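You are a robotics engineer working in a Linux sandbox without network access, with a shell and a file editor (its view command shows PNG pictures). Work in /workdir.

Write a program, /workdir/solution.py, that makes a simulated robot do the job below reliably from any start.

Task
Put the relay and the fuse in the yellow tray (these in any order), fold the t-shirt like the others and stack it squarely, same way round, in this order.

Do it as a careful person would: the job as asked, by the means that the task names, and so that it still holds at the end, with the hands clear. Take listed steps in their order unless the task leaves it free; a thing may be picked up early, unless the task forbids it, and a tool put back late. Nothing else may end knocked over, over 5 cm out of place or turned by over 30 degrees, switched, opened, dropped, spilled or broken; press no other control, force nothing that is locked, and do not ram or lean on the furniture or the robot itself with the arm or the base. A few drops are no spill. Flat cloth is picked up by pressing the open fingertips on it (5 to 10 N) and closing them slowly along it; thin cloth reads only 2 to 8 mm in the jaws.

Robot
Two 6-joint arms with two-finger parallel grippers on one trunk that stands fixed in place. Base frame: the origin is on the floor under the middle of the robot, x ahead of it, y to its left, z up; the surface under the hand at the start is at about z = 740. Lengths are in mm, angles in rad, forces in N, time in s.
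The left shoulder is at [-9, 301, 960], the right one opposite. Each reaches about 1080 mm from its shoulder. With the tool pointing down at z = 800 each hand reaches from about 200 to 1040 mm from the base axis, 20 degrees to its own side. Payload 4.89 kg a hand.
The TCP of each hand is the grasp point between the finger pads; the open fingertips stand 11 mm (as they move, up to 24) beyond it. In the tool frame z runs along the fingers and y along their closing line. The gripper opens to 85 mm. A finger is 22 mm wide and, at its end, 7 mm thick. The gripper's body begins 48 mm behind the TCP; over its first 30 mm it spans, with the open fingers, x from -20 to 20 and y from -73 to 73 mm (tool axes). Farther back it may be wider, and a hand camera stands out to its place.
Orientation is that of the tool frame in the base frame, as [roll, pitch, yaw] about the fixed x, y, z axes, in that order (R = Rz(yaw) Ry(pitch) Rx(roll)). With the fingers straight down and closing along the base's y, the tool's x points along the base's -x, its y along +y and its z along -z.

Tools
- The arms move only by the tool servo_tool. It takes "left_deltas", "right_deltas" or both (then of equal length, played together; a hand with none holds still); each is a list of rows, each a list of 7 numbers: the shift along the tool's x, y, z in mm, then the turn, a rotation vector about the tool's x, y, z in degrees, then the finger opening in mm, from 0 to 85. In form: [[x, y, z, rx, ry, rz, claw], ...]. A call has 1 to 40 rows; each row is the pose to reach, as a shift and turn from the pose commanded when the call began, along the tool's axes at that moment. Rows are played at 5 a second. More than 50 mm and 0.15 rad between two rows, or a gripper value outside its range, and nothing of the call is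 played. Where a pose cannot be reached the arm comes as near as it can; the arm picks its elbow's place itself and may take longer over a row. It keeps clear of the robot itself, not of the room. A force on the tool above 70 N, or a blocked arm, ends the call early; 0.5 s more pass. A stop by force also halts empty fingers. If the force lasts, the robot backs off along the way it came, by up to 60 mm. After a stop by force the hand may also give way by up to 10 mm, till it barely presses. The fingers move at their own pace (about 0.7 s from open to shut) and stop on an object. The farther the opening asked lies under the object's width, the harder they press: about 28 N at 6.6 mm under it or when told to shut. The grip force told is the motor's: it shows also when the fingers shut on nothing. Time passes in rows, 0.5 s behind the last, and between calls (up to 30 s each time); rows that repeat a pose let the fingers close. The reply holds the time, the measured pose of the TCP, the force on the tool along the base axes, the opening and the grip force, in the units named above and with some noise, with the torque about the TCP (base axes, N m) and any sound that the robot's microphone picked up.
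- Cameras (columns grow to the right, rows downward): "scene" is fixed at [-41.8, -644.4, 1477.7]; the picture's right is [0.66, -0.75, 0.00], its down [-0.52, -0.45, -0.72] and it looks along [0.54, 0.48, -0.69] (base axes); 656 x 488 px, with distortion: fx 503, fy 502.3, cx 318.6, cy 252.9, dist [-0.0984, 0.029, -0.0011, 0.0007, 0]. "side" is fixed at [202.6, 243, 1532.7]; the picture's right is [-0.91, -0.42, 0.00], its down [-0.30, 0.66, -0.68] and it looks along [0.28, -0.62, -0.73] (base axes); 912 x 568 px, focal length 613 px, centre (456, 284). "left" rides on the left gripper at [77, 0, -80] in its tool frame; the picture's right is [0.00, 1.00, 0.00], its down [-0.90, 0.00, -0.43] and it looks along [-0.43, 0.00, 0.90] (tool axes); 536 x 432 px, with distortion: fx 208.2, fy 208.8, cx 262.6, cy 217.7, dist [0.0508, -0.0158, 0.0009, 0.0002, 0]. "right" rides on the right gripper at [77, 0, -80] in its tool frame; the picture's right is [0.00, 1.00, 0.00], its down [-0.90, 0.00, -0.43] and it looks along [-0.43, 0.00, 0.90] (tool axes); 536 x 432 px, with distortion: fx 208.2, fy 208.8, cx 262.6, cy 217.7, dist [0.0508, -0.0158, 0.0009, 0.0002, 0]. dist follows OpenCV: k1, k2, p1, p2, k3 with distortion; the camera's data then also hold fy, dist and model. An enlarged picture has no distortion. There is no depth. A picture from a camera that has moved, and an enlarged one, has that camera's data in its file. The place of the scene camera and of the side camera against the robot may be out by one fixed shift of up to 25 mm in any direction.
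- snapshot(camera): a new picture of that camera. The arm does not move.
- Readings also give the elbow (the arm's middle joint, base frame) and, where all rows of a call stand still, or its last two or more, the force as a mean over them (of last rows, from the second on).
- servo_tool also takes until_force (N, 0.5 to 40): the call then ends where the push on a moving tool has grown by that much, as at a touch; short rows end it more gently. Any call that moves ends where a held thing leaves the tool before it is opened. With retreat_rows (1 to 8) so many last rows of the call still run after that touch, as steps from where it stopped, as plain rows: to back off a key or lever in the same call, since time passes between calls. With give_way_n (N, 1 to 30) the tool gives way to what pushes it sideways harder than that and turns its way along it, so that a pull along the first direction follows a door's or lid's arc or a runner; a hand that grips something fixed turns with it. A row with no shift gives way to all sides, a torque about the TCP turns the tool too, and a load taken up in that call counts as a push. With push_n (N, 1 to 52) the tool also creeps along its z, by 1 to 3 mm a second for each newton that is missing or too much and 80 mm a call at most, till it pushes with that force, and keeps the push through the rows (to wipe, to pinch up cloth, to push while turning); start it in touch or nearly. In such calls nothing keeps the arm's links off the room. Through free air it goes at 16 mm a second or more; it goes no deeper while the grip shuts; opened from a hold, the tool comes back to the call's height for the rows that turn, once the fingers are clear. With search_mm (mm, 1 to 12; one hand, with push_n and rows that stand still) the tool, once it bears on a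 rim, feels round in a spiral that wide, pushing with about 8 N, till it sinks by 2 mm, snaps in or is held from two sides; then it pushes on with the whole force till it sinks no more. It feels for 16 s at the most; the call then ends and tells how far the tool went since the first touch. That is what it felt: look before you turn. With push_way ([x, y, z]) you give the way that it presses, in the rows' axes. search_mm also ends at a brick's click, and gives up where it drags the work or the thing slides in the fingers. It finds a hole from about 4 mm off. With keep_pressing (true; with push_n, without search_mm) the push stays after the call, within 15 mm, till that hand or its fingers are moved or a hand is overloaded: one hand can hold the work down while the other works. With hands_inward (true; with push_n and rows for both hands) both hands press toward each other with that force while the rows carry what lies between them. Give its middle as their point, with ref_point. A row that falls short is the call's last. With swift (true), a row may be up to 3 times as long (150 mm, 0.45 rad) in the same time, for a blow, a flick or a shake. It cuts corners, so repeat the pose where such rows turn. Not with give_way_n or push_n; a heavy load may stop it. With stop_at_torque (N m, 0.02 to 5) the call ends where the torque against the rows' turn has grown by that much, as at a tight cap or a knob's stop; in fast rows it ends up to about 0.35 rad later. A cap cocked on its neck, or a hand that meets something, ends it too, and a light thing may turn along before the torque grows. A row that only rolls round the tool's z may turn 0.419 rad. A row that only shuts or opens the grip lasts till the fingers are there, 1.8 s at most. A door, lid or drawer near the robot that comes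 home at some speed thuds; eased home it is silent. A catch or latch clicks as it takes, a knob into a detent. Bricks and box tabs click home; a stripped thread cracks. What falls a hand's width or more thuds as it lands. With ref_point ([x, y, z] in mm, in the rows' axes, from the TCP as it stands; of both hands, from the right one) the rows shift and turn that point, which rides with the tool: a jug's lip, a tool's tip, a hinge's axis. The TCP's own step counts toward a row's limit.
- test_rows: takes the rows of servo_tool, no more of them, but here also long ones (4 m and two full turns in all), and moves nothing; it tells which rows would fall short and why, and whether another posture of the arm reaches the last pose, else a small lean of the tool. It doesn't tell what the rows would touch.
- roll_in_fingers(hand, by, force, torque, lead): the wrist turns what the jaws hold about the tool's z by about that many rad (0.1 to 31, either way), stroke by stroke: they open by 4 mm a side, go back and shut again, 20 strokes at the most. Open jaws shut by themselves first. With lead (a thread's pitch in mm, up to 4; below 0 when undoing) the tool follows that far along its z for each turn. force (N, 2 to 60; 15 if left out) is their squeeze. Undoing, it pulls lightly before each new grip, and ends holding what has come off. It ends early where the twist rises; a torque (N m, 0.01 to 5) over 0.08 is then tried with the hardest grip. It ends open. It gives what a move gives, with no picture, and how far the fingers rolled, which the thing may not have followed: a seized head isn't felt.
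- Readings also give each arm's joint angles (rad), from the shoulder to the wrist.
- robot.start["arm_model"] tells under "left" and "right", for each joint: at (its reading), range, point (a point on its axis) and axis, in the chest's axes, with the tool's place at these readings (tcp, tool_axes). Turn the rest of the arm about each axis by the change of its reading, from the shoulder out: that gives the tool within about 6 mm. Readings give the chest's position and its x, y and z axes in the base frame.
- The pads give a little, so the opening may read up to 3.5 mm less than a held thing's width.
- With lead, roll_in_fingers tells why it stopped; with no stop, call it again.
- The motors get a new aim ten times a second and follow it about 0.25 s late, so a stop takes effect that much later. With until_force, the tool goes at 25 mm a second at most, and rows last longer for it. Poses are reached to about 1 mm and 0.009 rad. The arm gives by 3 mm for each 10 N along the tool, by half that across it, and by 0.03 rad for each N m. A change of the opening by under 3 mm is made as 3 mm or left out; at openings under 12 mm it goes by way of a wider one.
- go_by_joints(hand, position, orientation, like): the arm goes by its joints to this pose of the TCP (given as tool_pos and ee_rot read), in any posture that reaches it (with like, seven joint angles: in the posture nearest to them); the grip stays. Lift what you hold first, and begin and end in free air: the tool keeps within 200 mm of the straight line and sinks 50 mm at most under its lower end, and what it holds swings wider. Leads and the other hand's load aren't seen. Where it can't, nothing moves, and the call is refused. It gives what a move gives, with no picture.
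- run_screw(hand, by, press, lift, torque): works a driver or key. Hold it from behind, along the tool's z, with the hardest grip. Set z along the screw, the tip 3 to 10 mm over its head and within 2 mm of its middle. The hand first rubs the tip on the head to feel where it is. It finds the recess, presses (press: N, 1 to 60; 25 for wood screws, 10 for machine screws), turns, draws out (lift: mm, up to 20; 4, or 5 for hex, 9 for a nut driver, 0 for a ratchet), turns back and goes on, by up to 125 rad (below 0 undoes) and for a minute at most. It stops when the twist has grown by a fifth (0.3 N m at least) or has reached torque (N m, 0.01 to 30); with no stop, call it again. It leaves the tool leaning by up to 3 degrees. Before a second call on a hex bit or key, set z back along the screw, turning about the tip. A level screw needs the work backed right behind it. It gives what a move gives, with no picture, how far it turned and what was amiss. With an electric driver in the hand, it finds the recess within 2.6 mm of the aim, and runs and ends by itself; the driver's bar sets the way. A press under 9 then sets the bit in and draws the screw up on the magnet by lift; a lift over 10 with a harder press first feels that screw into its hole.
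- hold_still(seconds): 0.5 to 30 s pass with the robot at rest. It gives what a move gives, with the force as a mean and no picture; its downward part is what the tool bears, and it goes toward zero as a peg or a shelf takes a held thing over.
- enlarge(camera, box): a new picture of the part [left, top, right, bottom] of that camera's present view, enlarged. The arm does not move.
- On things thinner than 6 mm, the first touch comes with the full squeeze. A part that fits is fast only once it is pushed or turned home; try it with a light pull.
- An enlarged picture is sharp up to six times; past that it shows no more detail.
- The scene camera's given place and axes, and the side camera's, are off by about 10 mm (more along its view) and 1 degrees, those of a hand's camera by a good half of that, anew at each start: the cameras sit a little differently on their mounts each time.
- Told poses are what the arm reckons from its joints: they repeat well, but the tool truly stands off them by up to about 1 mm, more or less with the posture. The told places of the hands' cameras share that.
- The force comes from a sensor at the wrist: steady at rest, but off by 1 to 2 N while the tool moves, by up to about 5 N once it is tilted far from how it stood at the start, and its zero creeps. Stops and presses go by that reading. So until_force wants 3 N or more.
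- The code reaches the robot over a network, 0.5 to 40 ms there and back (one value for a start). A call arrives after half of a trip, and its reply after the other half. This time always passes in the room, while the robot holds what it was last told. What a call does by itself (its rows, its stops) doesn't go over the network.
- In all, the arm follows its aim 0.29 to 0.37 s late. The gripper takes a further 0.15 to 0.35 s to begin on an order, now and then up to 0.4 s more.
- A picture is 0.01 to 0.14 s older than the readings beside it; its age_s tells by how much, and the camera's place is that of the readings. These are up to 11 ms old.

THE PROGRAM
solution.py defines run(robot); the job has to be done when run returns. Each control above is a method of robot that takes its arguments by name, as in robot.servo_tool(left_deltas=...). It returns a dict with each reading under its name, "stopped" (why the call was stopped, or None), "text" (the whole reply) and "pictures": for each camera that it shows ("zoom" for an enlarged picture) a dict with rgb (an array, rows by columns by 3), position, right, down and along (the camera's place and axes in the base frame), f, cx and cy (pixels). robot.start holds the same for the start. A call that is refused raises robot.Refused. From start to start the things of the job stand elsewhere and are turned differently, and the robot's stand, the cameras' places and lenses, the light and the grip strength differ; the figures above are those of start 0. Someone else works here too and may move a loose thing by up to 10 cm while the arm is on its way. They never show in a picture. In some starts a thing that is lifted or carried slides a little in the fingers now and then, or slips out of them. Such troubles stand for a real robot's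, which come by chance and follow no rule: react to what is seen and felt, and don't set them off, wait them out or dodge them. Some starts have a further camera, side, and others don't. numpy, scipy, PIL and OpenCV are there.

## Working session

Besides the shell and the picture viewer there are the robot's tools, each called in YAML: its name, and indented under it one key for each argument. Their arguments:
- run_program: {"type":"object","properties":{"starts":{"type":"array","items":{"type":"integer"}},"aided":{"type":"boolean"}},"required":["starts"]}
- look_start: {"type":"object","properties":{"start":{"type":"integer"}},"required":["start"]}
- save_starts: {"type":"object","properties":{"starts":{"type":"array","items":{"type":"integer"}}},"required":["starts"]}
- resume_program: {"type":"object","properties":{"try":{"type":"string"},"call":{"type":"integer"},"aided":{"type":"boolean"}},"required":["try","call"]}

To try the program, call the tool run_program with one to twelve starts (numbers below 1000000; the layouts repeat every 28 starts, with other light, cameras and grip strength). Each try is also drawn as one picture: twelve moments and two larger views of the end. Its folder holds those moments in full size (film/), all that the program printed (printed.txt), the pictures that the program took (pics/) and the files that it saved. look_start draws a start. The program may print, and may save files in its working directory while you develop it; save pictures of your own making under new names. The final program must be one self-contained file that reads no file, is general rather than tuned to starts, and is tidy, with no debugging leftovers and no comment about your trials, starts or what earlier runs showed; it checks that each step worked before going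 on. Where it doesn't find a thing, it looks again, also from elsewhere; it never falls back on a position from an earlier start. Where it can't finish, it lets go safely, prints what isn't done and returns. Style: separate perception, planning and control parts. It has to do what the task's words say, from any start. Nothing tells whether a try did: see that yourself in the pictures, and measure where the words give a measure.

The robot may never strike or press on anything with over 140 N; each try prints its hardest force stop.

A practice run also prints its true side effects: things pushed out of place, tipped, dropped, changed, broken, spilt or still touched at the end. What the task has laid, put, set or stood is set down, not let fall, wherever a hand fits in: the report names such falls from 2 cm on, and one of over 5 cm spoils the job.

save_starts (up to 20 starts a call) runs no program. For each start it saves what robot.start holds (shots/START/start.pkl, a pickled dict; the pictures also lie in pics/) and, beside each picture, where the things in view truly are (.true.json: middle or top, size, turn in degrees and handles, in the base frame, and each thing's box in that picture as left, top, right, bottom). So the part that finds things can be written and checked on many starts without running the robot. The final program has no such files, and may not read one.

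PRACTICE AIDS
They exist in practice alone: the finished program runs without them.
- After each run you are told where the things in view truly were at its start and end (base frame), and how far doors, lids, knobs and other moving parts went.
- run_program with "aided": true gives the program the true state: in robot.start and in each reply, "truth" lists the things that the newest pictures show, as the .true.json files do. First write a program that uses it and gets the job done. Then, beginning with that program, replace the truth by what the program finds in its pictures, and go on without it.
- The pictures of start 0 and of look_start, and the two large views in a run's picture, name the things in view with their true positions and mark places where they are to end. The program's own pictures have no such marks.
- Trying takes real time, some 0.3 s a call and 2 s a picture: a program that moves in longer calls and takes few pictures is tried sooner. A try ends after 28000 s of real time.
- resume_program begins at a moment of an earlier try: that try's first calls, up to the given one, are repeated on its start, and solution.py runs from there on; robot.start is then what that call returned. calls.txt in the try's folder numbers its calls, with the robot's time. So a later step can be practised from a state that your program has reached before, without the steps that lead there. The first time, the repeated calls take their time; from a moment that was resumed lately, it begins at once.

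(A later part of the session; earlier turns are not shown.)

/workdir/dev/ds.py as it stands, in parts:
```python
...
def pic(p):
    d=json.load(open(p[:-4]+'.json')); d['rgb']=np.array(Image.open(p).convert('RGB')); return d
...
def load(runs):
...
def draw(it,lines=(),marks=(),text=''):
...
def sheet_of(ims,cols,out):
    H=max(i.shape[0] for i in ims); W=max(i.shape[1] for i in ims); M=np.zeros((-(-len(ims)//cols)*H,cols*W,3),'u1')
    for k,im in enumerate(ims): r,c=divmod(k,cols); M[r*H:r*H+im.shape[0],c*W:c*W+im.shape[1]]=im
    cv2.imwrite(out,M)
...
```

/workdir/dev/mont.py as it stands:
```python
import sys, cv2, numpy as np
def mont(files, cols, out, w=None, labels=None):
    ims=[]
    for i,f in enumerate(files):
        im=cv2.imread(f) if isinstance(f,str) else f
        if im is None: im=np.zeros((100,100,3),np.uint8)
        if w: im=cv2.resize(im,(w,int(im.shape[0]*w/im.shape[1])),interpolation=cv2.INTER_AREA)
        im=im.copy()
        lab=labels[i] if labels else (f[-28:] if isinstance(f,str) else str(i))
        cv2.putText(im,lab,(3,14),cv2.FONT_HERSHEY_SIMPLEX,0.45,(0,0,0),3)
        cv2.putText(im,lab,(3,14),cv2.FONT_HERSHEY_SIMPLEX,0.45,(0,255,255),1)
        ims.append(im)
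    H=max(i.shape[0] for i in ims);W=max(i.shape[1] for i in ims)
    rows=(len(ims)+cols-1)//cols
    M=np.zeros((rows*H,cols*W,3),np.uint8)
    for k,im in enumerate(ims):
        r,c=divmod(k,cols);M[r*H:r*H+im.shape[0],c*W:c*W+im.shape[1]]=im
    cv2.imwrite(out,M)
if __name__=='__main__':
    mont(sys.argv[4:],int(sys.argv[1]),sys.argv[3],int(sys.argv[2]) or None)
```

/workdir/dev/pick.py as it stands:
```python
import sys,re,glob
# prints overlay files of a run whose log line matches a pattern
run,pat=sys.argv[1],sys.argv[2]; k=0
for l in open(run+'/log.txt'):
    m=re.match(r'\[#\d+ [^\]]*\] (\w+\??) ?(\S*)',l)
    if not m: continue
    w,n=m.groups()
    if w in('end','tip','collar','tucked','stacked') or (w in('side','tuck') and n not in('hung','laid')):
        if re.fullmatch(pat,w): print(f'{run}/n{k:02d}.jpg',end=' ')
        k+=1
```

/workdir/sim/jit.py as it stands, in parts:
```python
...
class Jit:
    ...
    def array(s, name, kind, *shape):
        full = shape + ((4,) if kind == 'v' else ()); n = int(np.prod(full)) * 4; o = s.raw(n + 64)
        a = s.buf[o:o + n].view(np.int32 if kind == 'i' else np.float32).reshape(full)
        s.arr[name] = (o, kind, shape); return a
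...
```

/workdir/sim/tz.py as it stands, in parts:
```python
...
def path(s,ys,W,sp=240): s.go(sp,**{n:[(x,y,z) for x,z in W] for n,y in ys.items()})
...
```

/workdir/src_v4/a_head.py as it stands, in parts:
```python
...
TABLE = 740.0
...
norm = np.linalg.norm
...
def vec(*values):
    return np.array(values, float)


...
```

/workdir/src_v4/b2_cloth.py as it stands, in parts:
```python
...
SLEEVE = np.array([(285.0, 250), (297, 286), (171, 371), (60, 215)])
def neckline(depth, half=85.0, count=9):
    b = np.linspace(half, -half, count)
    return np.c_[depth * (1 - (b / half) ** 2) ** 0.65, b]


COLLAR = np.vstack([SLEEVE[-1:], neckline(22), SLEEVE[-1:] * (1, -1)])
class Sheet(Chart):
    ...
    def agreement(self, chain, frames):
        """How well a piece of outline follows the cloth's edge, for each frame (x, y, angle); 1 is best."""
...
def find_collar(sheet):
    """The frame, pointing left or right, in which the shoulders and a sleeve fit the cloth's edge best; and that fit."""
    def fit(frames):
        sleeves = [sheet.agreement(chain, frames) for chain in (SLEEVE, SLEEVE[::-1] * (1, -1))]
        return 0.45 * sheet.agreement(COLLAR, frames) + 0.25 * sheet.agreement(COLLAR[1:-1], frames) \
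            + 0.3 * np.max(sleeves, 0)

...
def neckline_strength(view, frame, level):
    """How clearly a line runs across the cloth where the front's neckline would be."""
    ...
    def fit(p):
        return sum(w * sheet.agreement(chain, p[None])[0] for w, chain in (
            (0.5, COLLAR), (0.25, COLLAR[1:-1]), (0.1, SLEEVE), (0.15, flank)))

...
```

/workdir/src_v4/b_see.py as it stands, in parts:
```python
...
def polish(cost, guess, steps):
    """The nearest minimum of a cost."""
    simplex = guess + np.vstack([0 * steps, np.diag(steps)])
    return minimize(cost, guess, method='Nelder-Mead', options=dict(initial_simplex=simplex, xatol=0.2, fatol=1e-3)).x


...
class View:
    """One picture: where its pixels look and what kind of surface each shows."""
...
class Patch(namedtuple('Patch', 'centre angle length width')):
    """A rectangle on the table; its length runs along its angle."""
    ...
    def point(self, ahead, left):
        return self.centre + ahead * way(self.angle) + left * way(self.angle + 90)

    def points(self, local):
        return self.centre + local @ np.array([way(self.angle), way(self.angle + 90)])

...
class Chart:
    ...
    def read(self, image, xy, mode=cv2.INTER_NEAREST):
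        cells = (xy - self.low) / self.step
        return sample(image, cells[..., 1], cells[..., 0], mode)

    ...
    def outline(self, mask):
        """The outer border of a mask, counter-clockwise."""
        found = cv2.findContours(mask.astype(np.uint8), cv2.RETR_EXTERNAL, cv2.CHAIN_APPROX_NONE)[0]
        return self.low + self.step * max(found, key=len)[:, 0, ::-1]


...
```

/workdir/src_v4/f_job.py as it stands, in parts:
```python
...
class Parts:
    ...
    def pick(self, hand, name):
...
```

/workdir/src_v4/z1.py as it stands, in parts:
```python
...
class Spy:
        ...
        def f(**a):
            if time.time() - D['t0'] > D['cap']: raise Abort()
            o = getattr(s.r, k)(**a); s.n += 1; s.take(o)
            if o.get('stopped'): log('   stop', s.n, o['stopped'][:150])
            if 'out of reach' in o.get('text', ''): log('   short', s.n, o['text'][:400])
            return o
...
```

View /workdir/view/a.jpg

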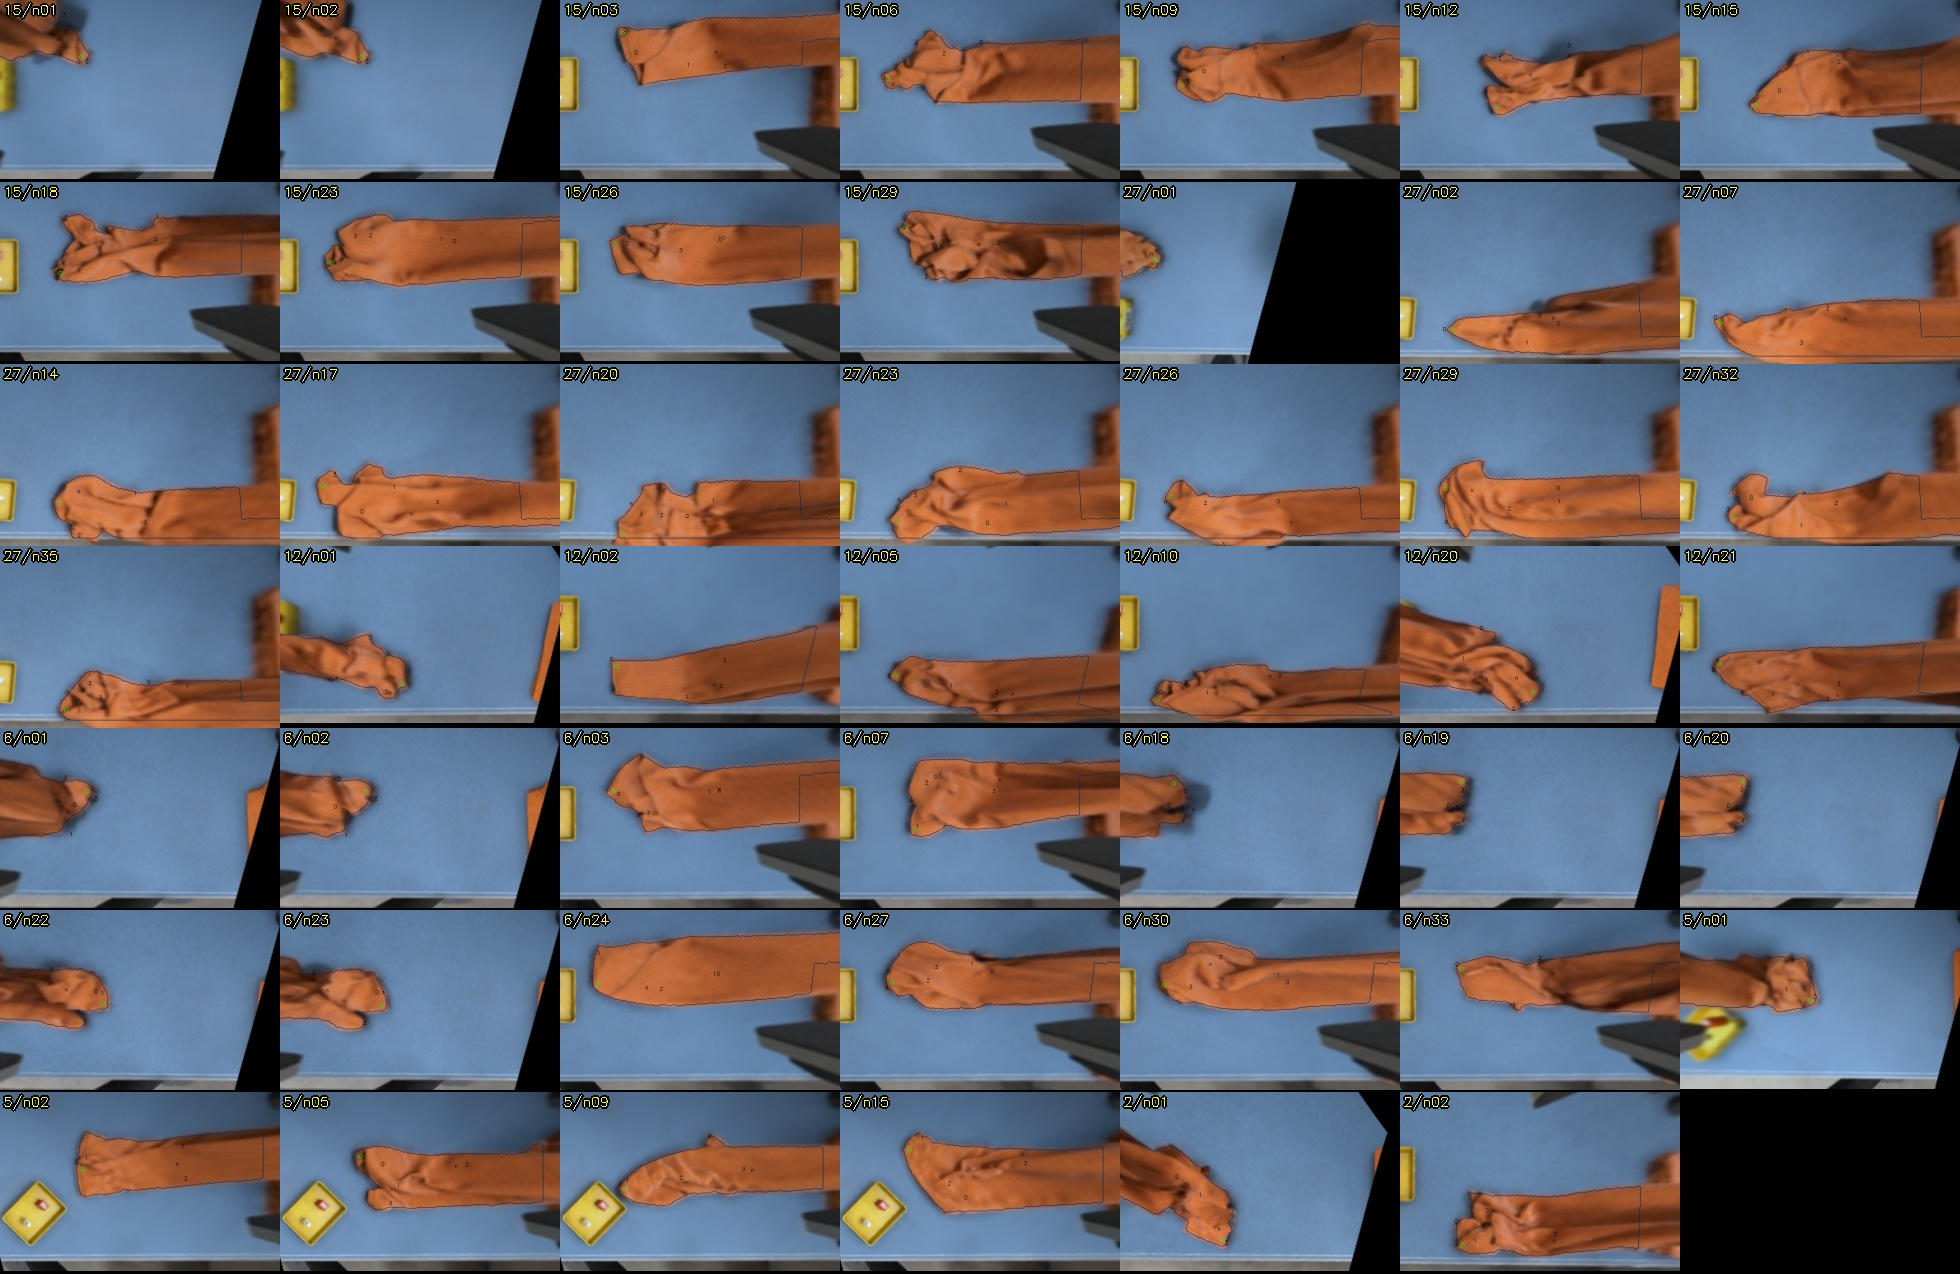

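```bash
cd /workdir && cat > dev/t_pol.py <<'EOF'
import sys; sys.path.insert(0,'/workdir/dev')
from ds import *
import time
def best_frame(fit, tries, count=3):
    tries, found = tries[np.argsort(-fit(tries))], []
    while len(found) < count and len(tries):
        best = polish(lambda p: -fit(p[None])[0], tries[0], vec(8, 8, 3))
        found.append((fit(best[None])[0], Patch(best[:2], best[2], 0, 0)))
        tries = tries[norm(tries[:, :2] - tries[0, :2], axis=1) > 70]
    return max(found, key=lambda f: f[0])
CORNER=np.array([(170.,170),(0,0),(170,-170)])
def find_corner(sheet):
    border = sheet.outline(sheet.mask)[::2]
    border = border[border[:,0]>sheet.points[:,0].mean()]
    return best_frame(partial(sheet.agreement, CORNER), np.vstack([np.c_[border, np.full(len(border), a)] for a in range(100, 261, 6)]),2)
D=[d for d in load(sorted(glob.glob('/workdir/runs/01[89]_*'))) if d['last']=='spread' and d['sheet'].area>95000]
ims=[]
for d in D:
    s=d['sheet']; t0=time.time(); f,F=find_collar(s); c,C=find_corner(s); T=d['truth'][:,:2]
    sl=[s.agreement(ch,np.r_[F.centre,F.angle][None])[0] for ch in (SLEEVE,SLEEVE[::-1]*(1,-1))]; side=1 if sl[0]>sl[1] else -1
    dc=norm(T-C.centre,axis=1); ds=norm(T-F.point(171,371*side),axis=1)
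    print('%-10s A%3.0f collar %.2f %4.0f neckerr %3.0f sleeve %.2f -> %s %3.0f | corner %.2f -> %s %3.0f  t%.1f'%(d['name'],s.area/1e3,f,F.angle,norm(F.point(40,0)-T[4]),max(sl),'hhssn'[ds.argmin()],ds.min(),c,'hhssn'[dc.argmin()],dc.min(),time.time()-t0))
EOF
python3 dev/t_pol.py | sort -k4
```

```text
18:19/13   A187 collar 0.39   87 neckerr  45 sleeve 0.00 -> s 185 | corner 0.84 -> h   5  t0.1
19:15/10   A261 collar 0.39   88 neckerr 286 sleeve 0.07 -> n 215 | corner 0.68 -> h  18  t0.1
18:14/17   A182 collar 0.39 -123 neckerr 561 sleeve 0.12 -> s 109 | corner 0.60 -> s  38  t0.1
19:15/16   A255 collar 0.40   88 neckerr 231 sleeve 0.09 -> h 181 | corner 0.83 -> h   5  t0.1
19:5/3     A143 collar 0.40  122 neckerr 231 sleeve 0.20 -> n 165 | corner 0.62 -> s  24  t0.1
19:15/24   A201 collar 0.40 -101 neckerr  75 sleeve 0.00 -> n 341 | corner 0.84 -> h  21  t0.1
18:16/4    A180 collar 0.41 -146 neckerr 114 sleeve 0.06 -> h  98 | corner 0.45 -> h  36  t0.1
19:27/18   A247 collar 0.42   91 neckerr 206 sleeve 0.13 -> h 140 | corner 0.71 -> h  29  t0.1
19:6/28    A200 collar 0.42  -90 neckerr  80 sleeve 0.16 -> s 132 | corner 0.83 -> h  81  t0.1
19:27/27   A236 collar 0.42  -96 neckerr 120 sleeve 0.06 -> s 169 | corner 0.85 -> h   9  t0.1
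19:2/23    A118 collar 0.42  135 neckerr 525 sleeve 0.18 -> s  14 | corner 0.61 -> h   6  t0.2
18:14/13   A182 collar 0.42  145 neckerr 260 sleeve 0.16 -> h  90 | corner 0.69 -> h  43  t0.1
19:15/27   A209 collar 0.43  -81 neckerr  31 sleeve 0.05 -> s 200 | corner 0.83 -> h  28  t0.1
19:27/24   A199 collar 0.43  110 neckerr 629 sleeve 0.11 -> s 116 | corner 0.75 -> h  11  t0.1
19:6/25    A187 collar 0.43 -134 neckerr 109 sleeve 0.35 -> s 204 | corner 0.52 -> h  92  t0.1
19:27/21   A209 collar 0.43 -156 neckerr 231 sleeve 0.14 -> n 163 | corner 0.75 -> h  11  t0.1
18:22/7    A145 collar 0.44  -43 neckerr 477 sleeve 0.22 -> s  47 | corner 0.58 -> n  34  t0.1
19:12/3    A150 collar 0.45 -109 neckerr 596 sleeve 0.17 -> h  74 | corner 0.81 -> h   5  t0.1
19:6/31    A158 collar 0.45 -120 neckerr 134 sleeve 0.25 -> s  67 | corner 0.43 -> h  32  t0.1
19:15/4    A160 collar 0.45 -127 neckerr 241 sleeve 0.17 -> s 151 | corner 0.80 -> h   6  t0.1
19:15/19   A229 collar 0.46  -83 neckerr  98 sleeve 0.04 -> s 198 | corner 0.82 -> h  14  t0.1
19:27/33   A251 collar 0.46  152 neckerr 392 sleeve 0.55 -> h   5 | corner 0.47 -> h  84  t0.1
18:19/20   A154 collar 0.48 -129 neckerr 259 sleeve 0.03 -> h 178 | corner 0.43 -> h 133  t0.1
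19:27/8    A188 collar 0.50  138 neckerr 164 sleeve 0.31 -> n 240 | corner 0.58 -> h  15  t0.1
18:16/11   A188 collar 0.51  125 neckerr  37 sleeve 0.29 -> s  76 | corner 0.58 -> s  22  t0.1
18:14/21   A205 collar 0.51  143 neckerr  25 sleeve 0.36 -> s  51 | corner 0.67 -> s  31  t0.1
18:16/8    A178 collar 0.51 -126 neckerr  39 sleeve 0.31 -> s  58 | corner 0.69 -> s  25  t0.1
19:27/3    A133 collar 0.52  126 neckerr 134 sleeve 0.24 -> h  37 | corner 0.52 -> s  25  t0.1
18:19/5    A149 collar 0.53   76 neckerr 216 sleeve 0.59 -> s 186 | corner 0.42 -> h 233  t0.1
18:18/4    A183 collar 0.53  110 neckerr  32 sleeve 0.44 -> s  16 | corner 0.71 -> h  14  t0.1
19:27/15   A171 collar 0.53 -113 neckerr 134 sleeve 0.41 -> s 116 | corner 0.44 -> n  51  t0.1
18:16/13   A250 collar 0.55  111 neckerr 137 sleeve 0.42 -> s 197 | corner 0.79 -> h  80  t0.1
18:26/3    A119 collar 0.55  145 neckerr  21 sleeve 0.18 -> s  16 | corner 0.53 -> h   9  t0.1
18:16/18   A194 collar 0.55 -124 neckerr  69 sleeve 0.62 -> s  24 | corner 0.65 -> s  29  t0.1
18:22/5    A142 collar 0.57   79 neckerr 153 sleeve 0.45 -> s  71 | corner 0.52 -> s  50  t0.1
19:12/6    A164 collar 0.57  108 neckerr  23 sleeve 0.55 -> s  24 | corner 0.59 -> h  15  t0.1
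19:12/22   A148 collar 0.58  120 neckerr  30 sleeve 0.52 -> s  33 | corner 0.58 -> h   4  t0.1
19:15/13   A257 collar 0.58 -110 neckerr  32 sleeve 0.49 -> s  54 | corner 0.76 -> h  20  t0.1
18:19/7    A164 collar 0.59   99 neckerr  19 sleeve 0.28 -> s  90 | corner 0.42 -> h 129  t0.1
19:2/3     A257 collar 0.59  132 neckerr  26 sleeve 0.64 -> s  20 | corner 0.68 -> s  21  t0.1
19:6/4     A131 collar 0.59  148 neckerr  21 sleeve 0.63 -> s  27 | corner 0.57 -> s  30  t0.1
18:14/5    A242 collar 0.60   84 neckerr  28 sleeve 0.37 -> s  75 | corner 0.75 -> h  87  t0.1
18:14/23   A265 collar 0.61   95 neckerr  27 sleeve 0.24 -> s 105 | corner 0.65 -> h  29  t0.1
18:19/9    A171 collar 0.61   99 neckerr  20 sleeve 0.33 -> s  68 | corner 0.62 -> s 167  t0.1
18:14/9    A244 collar 0.62   83 neckerr  24 sleeve 0.41 -> s  76 | corner 0.66 -> s 154  t0.1
18:14/7    A246 collar 0.62   83 neckerr  24 sleeve 0.41 -> s  78 | corner 0.69 -> h  80  t0.1
18:19/3    A147 collar 0.63  125 neckerr  22 sleeve 0.60 -> s  22 | corner 0.62 -> s  29  t0.1
19:6/8     A239 collar 0.65  130 neckerr  21 sleeve 0.78 -> s  29 | corner 0.66 -> s  31  t0.1
19:5/16    A200 collar 0.65  138 neckerr  24 sleeve 0.77 -> s  23 | corner 0.71 -> s  26  t0.1
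19:27/30   A196 collar 0.65 -122 neckerr  54 sleeve 0.63 -> s  26 | corner 0.46 -> n  51  t0.1
19:15/30   A204 collar 0.66  132 neckerr  22 sleeve 0.78 -> s  23 | corner 0.68 -> s  27  t0.1
19:2/10    A198 collar 0.66  140 neckerr  25 sleeve 0.78 -> s  20 | corner 0.72 -> s  22  t0.1
19:15/7    A228 collar 0.66 -137 neckerr  19 sleeve 0.80 -> s  20 | corner 0.68 -> s  24  t0.1
18:22/3    A202 collar 0.67  119 neckerr  21 sleeve 0.81 -> s  26 | corner 0.68 -> s  27  t0.1
18:14/3    A244 collar 0.67  133 neckerr  30 sleeve 0.78 -> s  29 | corner 0.68 -> s  30  t0.1
19:5/10    A197 collar 0.67  142 neckerr  24 sleeve 0.76 -> s  26 | corner 0.68 -> s  26  t0.1
18:22/15   A297 collar 0.68   83 neckerr  19 sleeve 0.77 -> s  21 | corner 0.85 -> h   3  t0.1
19:2/26    A195 collar 0.68   96 neckerr  27 sleeve 0.79 -> s  14 | corner 0.66 -> s  19  t0.1
19:2/14    A235 collar 0.68  131 neckerr  24 sleeve 0.80 -> s  20 | corner 0.67 -> s  18  t0.1
19:5/6     A147 collar 0.69  153 neckerr  25 sleeve 0.69 -> s  35 | corner 0.64 -> s  32  t0.1
18:19/17   A196 collar 0.69 -145 neckerr  27 sleeve 0.78 -> s  26 | corner 0.67 -> s  28  t0.1
19:12/11   A218 collar 0.70  133 neckerr  24 sleeve 0.75 -> s  26 | corner 0.45 -> n  71  t0.1
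18:18/8    A312 collar 0.71   93 neckerr  25 sleeve 0.68 -> s  33 | corner 0.76 -> h  12  t0.1
18:22/13   A205 collar 0.71  119 neckerr  22 sleeve 0.80 -> s  28 | corner 0.68 -> s  28  t0.1
18:22/10   A210 collar 0.71 -124 neckerr  23 sleeve 0.78 -> s  31 | corner 0.48 -> s  15  t0.1
18:18/6    A295 collar 0.73   82 neckerr  26 sleeve 0.83 -> s  24 | corner 0.82 -> h   9  t0.1
18:16/21   A214 collar 0.79  120 neckerr  21 sleeve 0.76 -> s  19 | corner 0.71 -> s  24  t0.1
```

```bash
cd /workdir && cat > dev/t_pol2.py <<'EOF'
import sys; sys.path.insert(0,'/workdir/dev')
from ds import *
exec(open('/workdir/dev/t_pol.py').read().split('D=[')[0].split('import time')[1])
def near_collar(sheet, guess, reach=70):
    def fit(frames): return 0.65*sheet.agreement(COLLAR,frames)+0.35*sheet.agreement(COLLAR[1:-1],frames)
    steps=np.arange(-reach,reach+1,10.)
    tries=np.array([np.r_[guess.point(a,b),guess.angle+t] for a in steps for b in steps for t in range(-15,16,5)])
    return best_frame(fit,tries,1)
D=[d for d in load(sorted(glob.glob('/workdir/runs/019_*'))) if d['last']=='S1']
ims=[]
for d in D:
    s=d['sheet']; T=d['truth'][:,:2]; x,y=d['laid'][1]; near=d['mat'].centre[0]-d['mat'].length/2
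    away=x>near+250; G=Patch(vec(x-170*(1 if away else -1),y-80),90.,0,0)
    f,F=near_collar(s,G); g,H=find_collar(s)
    ns=neckline_strength(View(pic(d['zoom'])),F,TABLE+4) if d['zoom'] else 0
    print('%-10s A%3.0f away %d global %.2f err %3.0f | local %.2f %4.0f err %3.0f shift %s neck %.3f'%(d['name'],s.area/1e3,away,g,norm(H.point(40,0)-T[4]),f,F.angle,norm(F.point(40,0)-T[4]),np.round(F.centre-G.centre),ns))
    ims.append(draw(d,[(F.points(np.vstack([SLEEVE,neckline(22),SLEEVE[::-1]*(1,-1)])),(255,255,255))],text='%.2f'%f))
sheet_of(ims,5,'/workdir/view/a.jpg')
EOF
python3 dev/t_pol2.py
```

```text
19:12/8    A142 away 0 global 0.46 err 376 | local 0.64   86 err  16 shift [-10.  -5.] neck 0.000
19:12/13   A241 away 1 global 0.52 err  21 | local 0.74   90 err  21 shift [-7. -4.] neck 0.051
19:12/24   A241 away 1 global 0.53 err  19 | local 0.75   95 err  19 shift [ -2. -14.] neck 0.049
19:15/32   A284 away 1 global 0.70 err  18 | local 0.67   93 err  19 shift [ 2. -9.] neck 0.046
19:2/5     A237 away 1 global 0.51 err 177 | local 0.70   95 err  23 shift [ -0. -14.] neck 0.056
19:2/7     A234 away 0 global 0.46 err 143 | local 0.65   86 err 143 shift [-25.  13.] neck 0.000
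19:2/16    A259 away 0 global 0.63 err  28 | local 0.68   96 err  28 shift [-20.  19.] neck 0.049
19:2/18    A262 away 1 global 0.49 err 177 | local 0.67   93 err  24 shift [ 3. -4.] neck 0.052
19:2/20    A222 away 0 global 0.46 err 640 | local 0.62   89 err 142 shift [-28.  25.] neck 0.000
19:2/28    A258 away 0 global 0.56 err  21 | local 0.79   90 err  21 shift [-7. 21.] neck 0.039
19:2/30    A242 away 1 global 0.54 err  21 | local 0.77   97 err  21 shift [ -0. -12.] neck 0.044
19:2/32    A242 away 1 global 0.55 err  22 | local 0.78   94 err  21 shift [-9. -7.] neck 0.050
19:27/5    A258 away 0 global 0.46 err  46 | local 0.65   89 err  45 shift [89.  2.] neck 0.000
19:27/10   A173 away 0 global 0.58 err 173 | local 0.62   83 err 167 shift [-17.   4.] neck 0.008
19:27/12   A194 away 1 global 0.43 err 600 | local 0.58   94 err  72 shift [80. 41.] neck 0.000
19:5/12    A243 away 0 global 0.66 err  16 | local 0.63   94 err  16 shift [-20.   9.] neck 0.046
19:5/18    A259 away 0 global 0.66 err  14 | local 0.68   90 err  15 shift [-30.  -4.] neck 0.052
19:5/20    A292 away 1 global 0.77 err  19 | local 0.76   96 err  18 shift [  7. -12.] neck 0.056
19:6/10    A203 away 0 global 0.65 err  20 | local 0.63  106 err  19 shift [-12.  49.] neck 0.024
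19:6/12    A299 away 1 global 0.74 err  19 | local 0.71   96 err  19 shift [  9. -13.] neck 0.051
```

View /workdir/view/a.jpg

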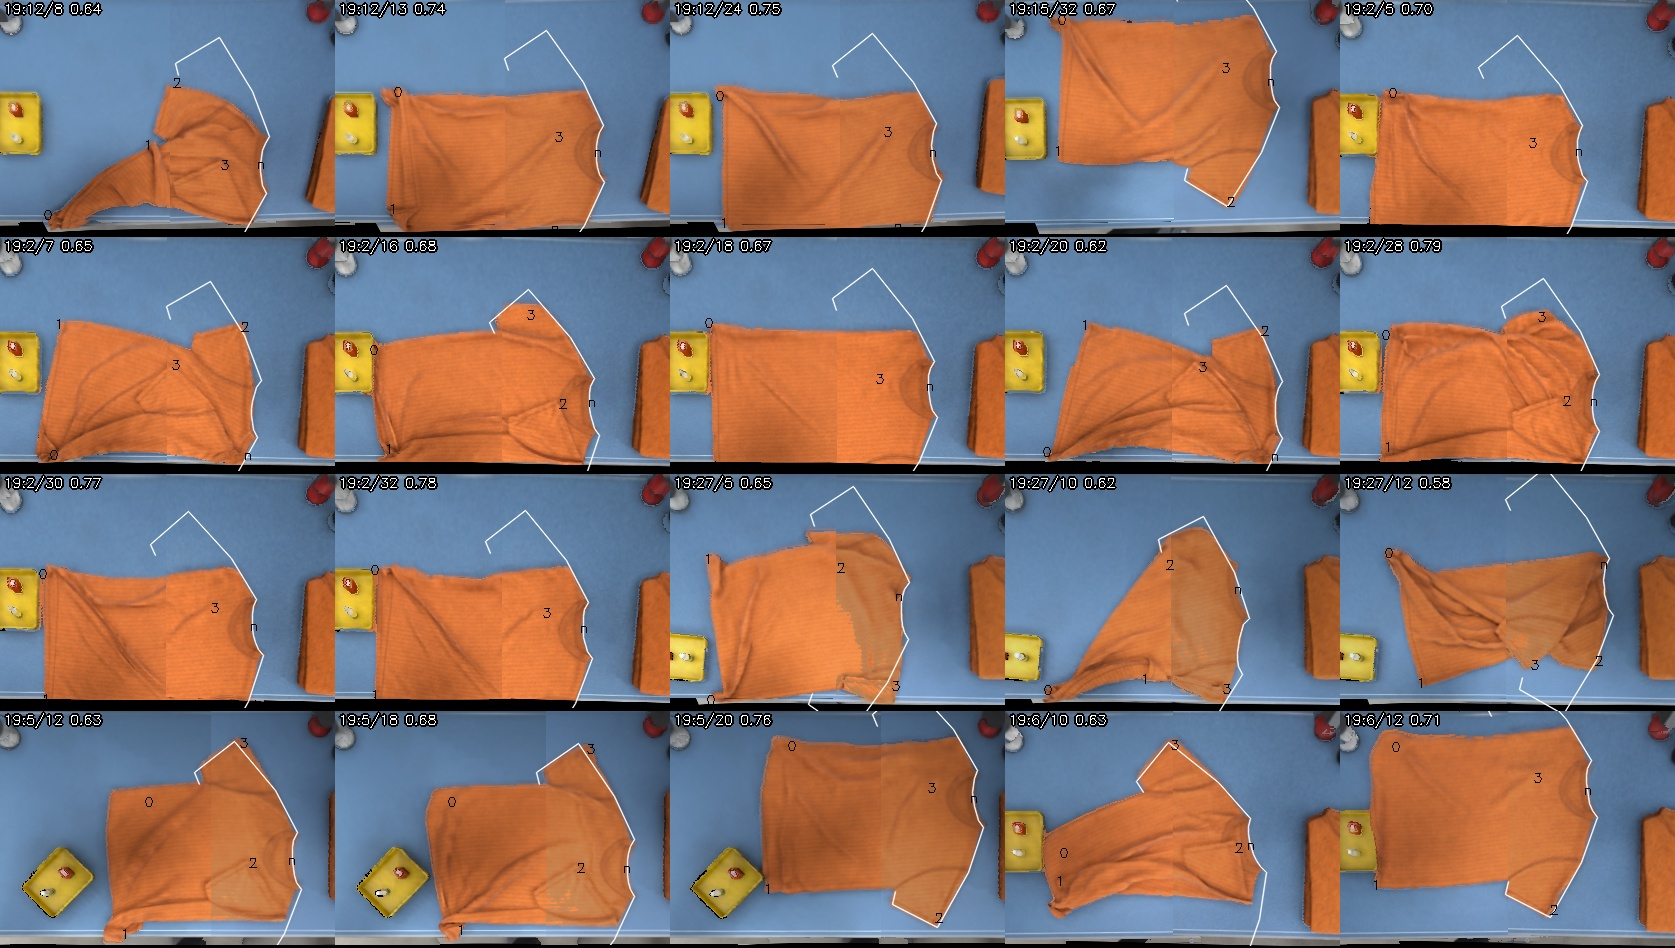

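```bash
cd /workdir && python3 - <<'EOF'
import subprocess,glob,cv2,numpy as np,sys
sys.path.insert(0,'dev')
from mont import mont
ims=[];lab=[]
for r in ['019_start2','019_start5','019_start12','019_start6','019_start15']:
    a=subprocess.check_output(['python3','dev/pick.py','runs/'+r,'tuck']).decode().split()
    b=subprocess.check_output(['python3','dev/pick.py','runs/'+r,'tucked']).decode().split()[::2]
    for f,g in zip(a,b):
        for h in (f,g):
            im=cv2.imread(h); ims.append(im[60:,80:740]); lab.append(h[14:-4])
mont(ims,4,'view/a.jpg',490,lab)
EOF
grep -h '\] tuck [0-9-]' runs/019_start{2,5,12,6,15}/log.txt | cut -c1-260
```

```text
[#281 t=425.1 real=4703] tuck 36 {'short': 0} {'right': ([ 522.6, -164.1,  762.5,    4.9,    0. ,    0. ,   44. ]), 'left': ([ 831.9, -137.5,  764.9,    4.9,   17.9,    1.5,   44. ])} |
[#197 t=291.1 real=3294] tuck 49 {'short': 0} {'right': ([ 412.9, -172.4,  762.5,    5.7,    0. ,    0. ,   44. ]), 'left': ([ 796.1, -134.1,  763.8,    5.7,    8. ,    0.8,   44. ])} |
[#153 t=228.8 real=2717] tuck 29 {'short': 0} {'left': ([ 522. , -117.2,  762.5,    0.8,    0. ,    0. ,   44. ]), 'right': ([ 858.2, -112.4,  762.5,    0.8,    0. ,    0. ,   44. ])} |
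[#270 t=434.2 real=4399] tuck 42 {'short': 0} {'right': ([ 522.7, -131.5,  762.5,    5.3,    0. ,    0. ,   44. ]), 'left': ([855.6, -99.9, 764.8,   0.3,  16. ,   0.1,  44. ])} |
[#146 t=211.9 real=2024] tuck 39 {'short': 0} {'right': ([ 385.3, -155.4,  762.5,    6. ,    0. ,    0. ,   44. ]), 'left': ([ 785.3, -113.3,  762.9,    6. ,    2. ,    0.2,   44. ])} |
[#271 t=405.8 real=4621] tuck 53 {'short': 0} {'right': ([ 414.7, -284.3,  762.5,    1.9,    0. ,    0. ,   44. ]), 'left': ([ 776.2, -268.8,  765.3,  -17. ,   28.7,   -8.8,   44. ])} |
```

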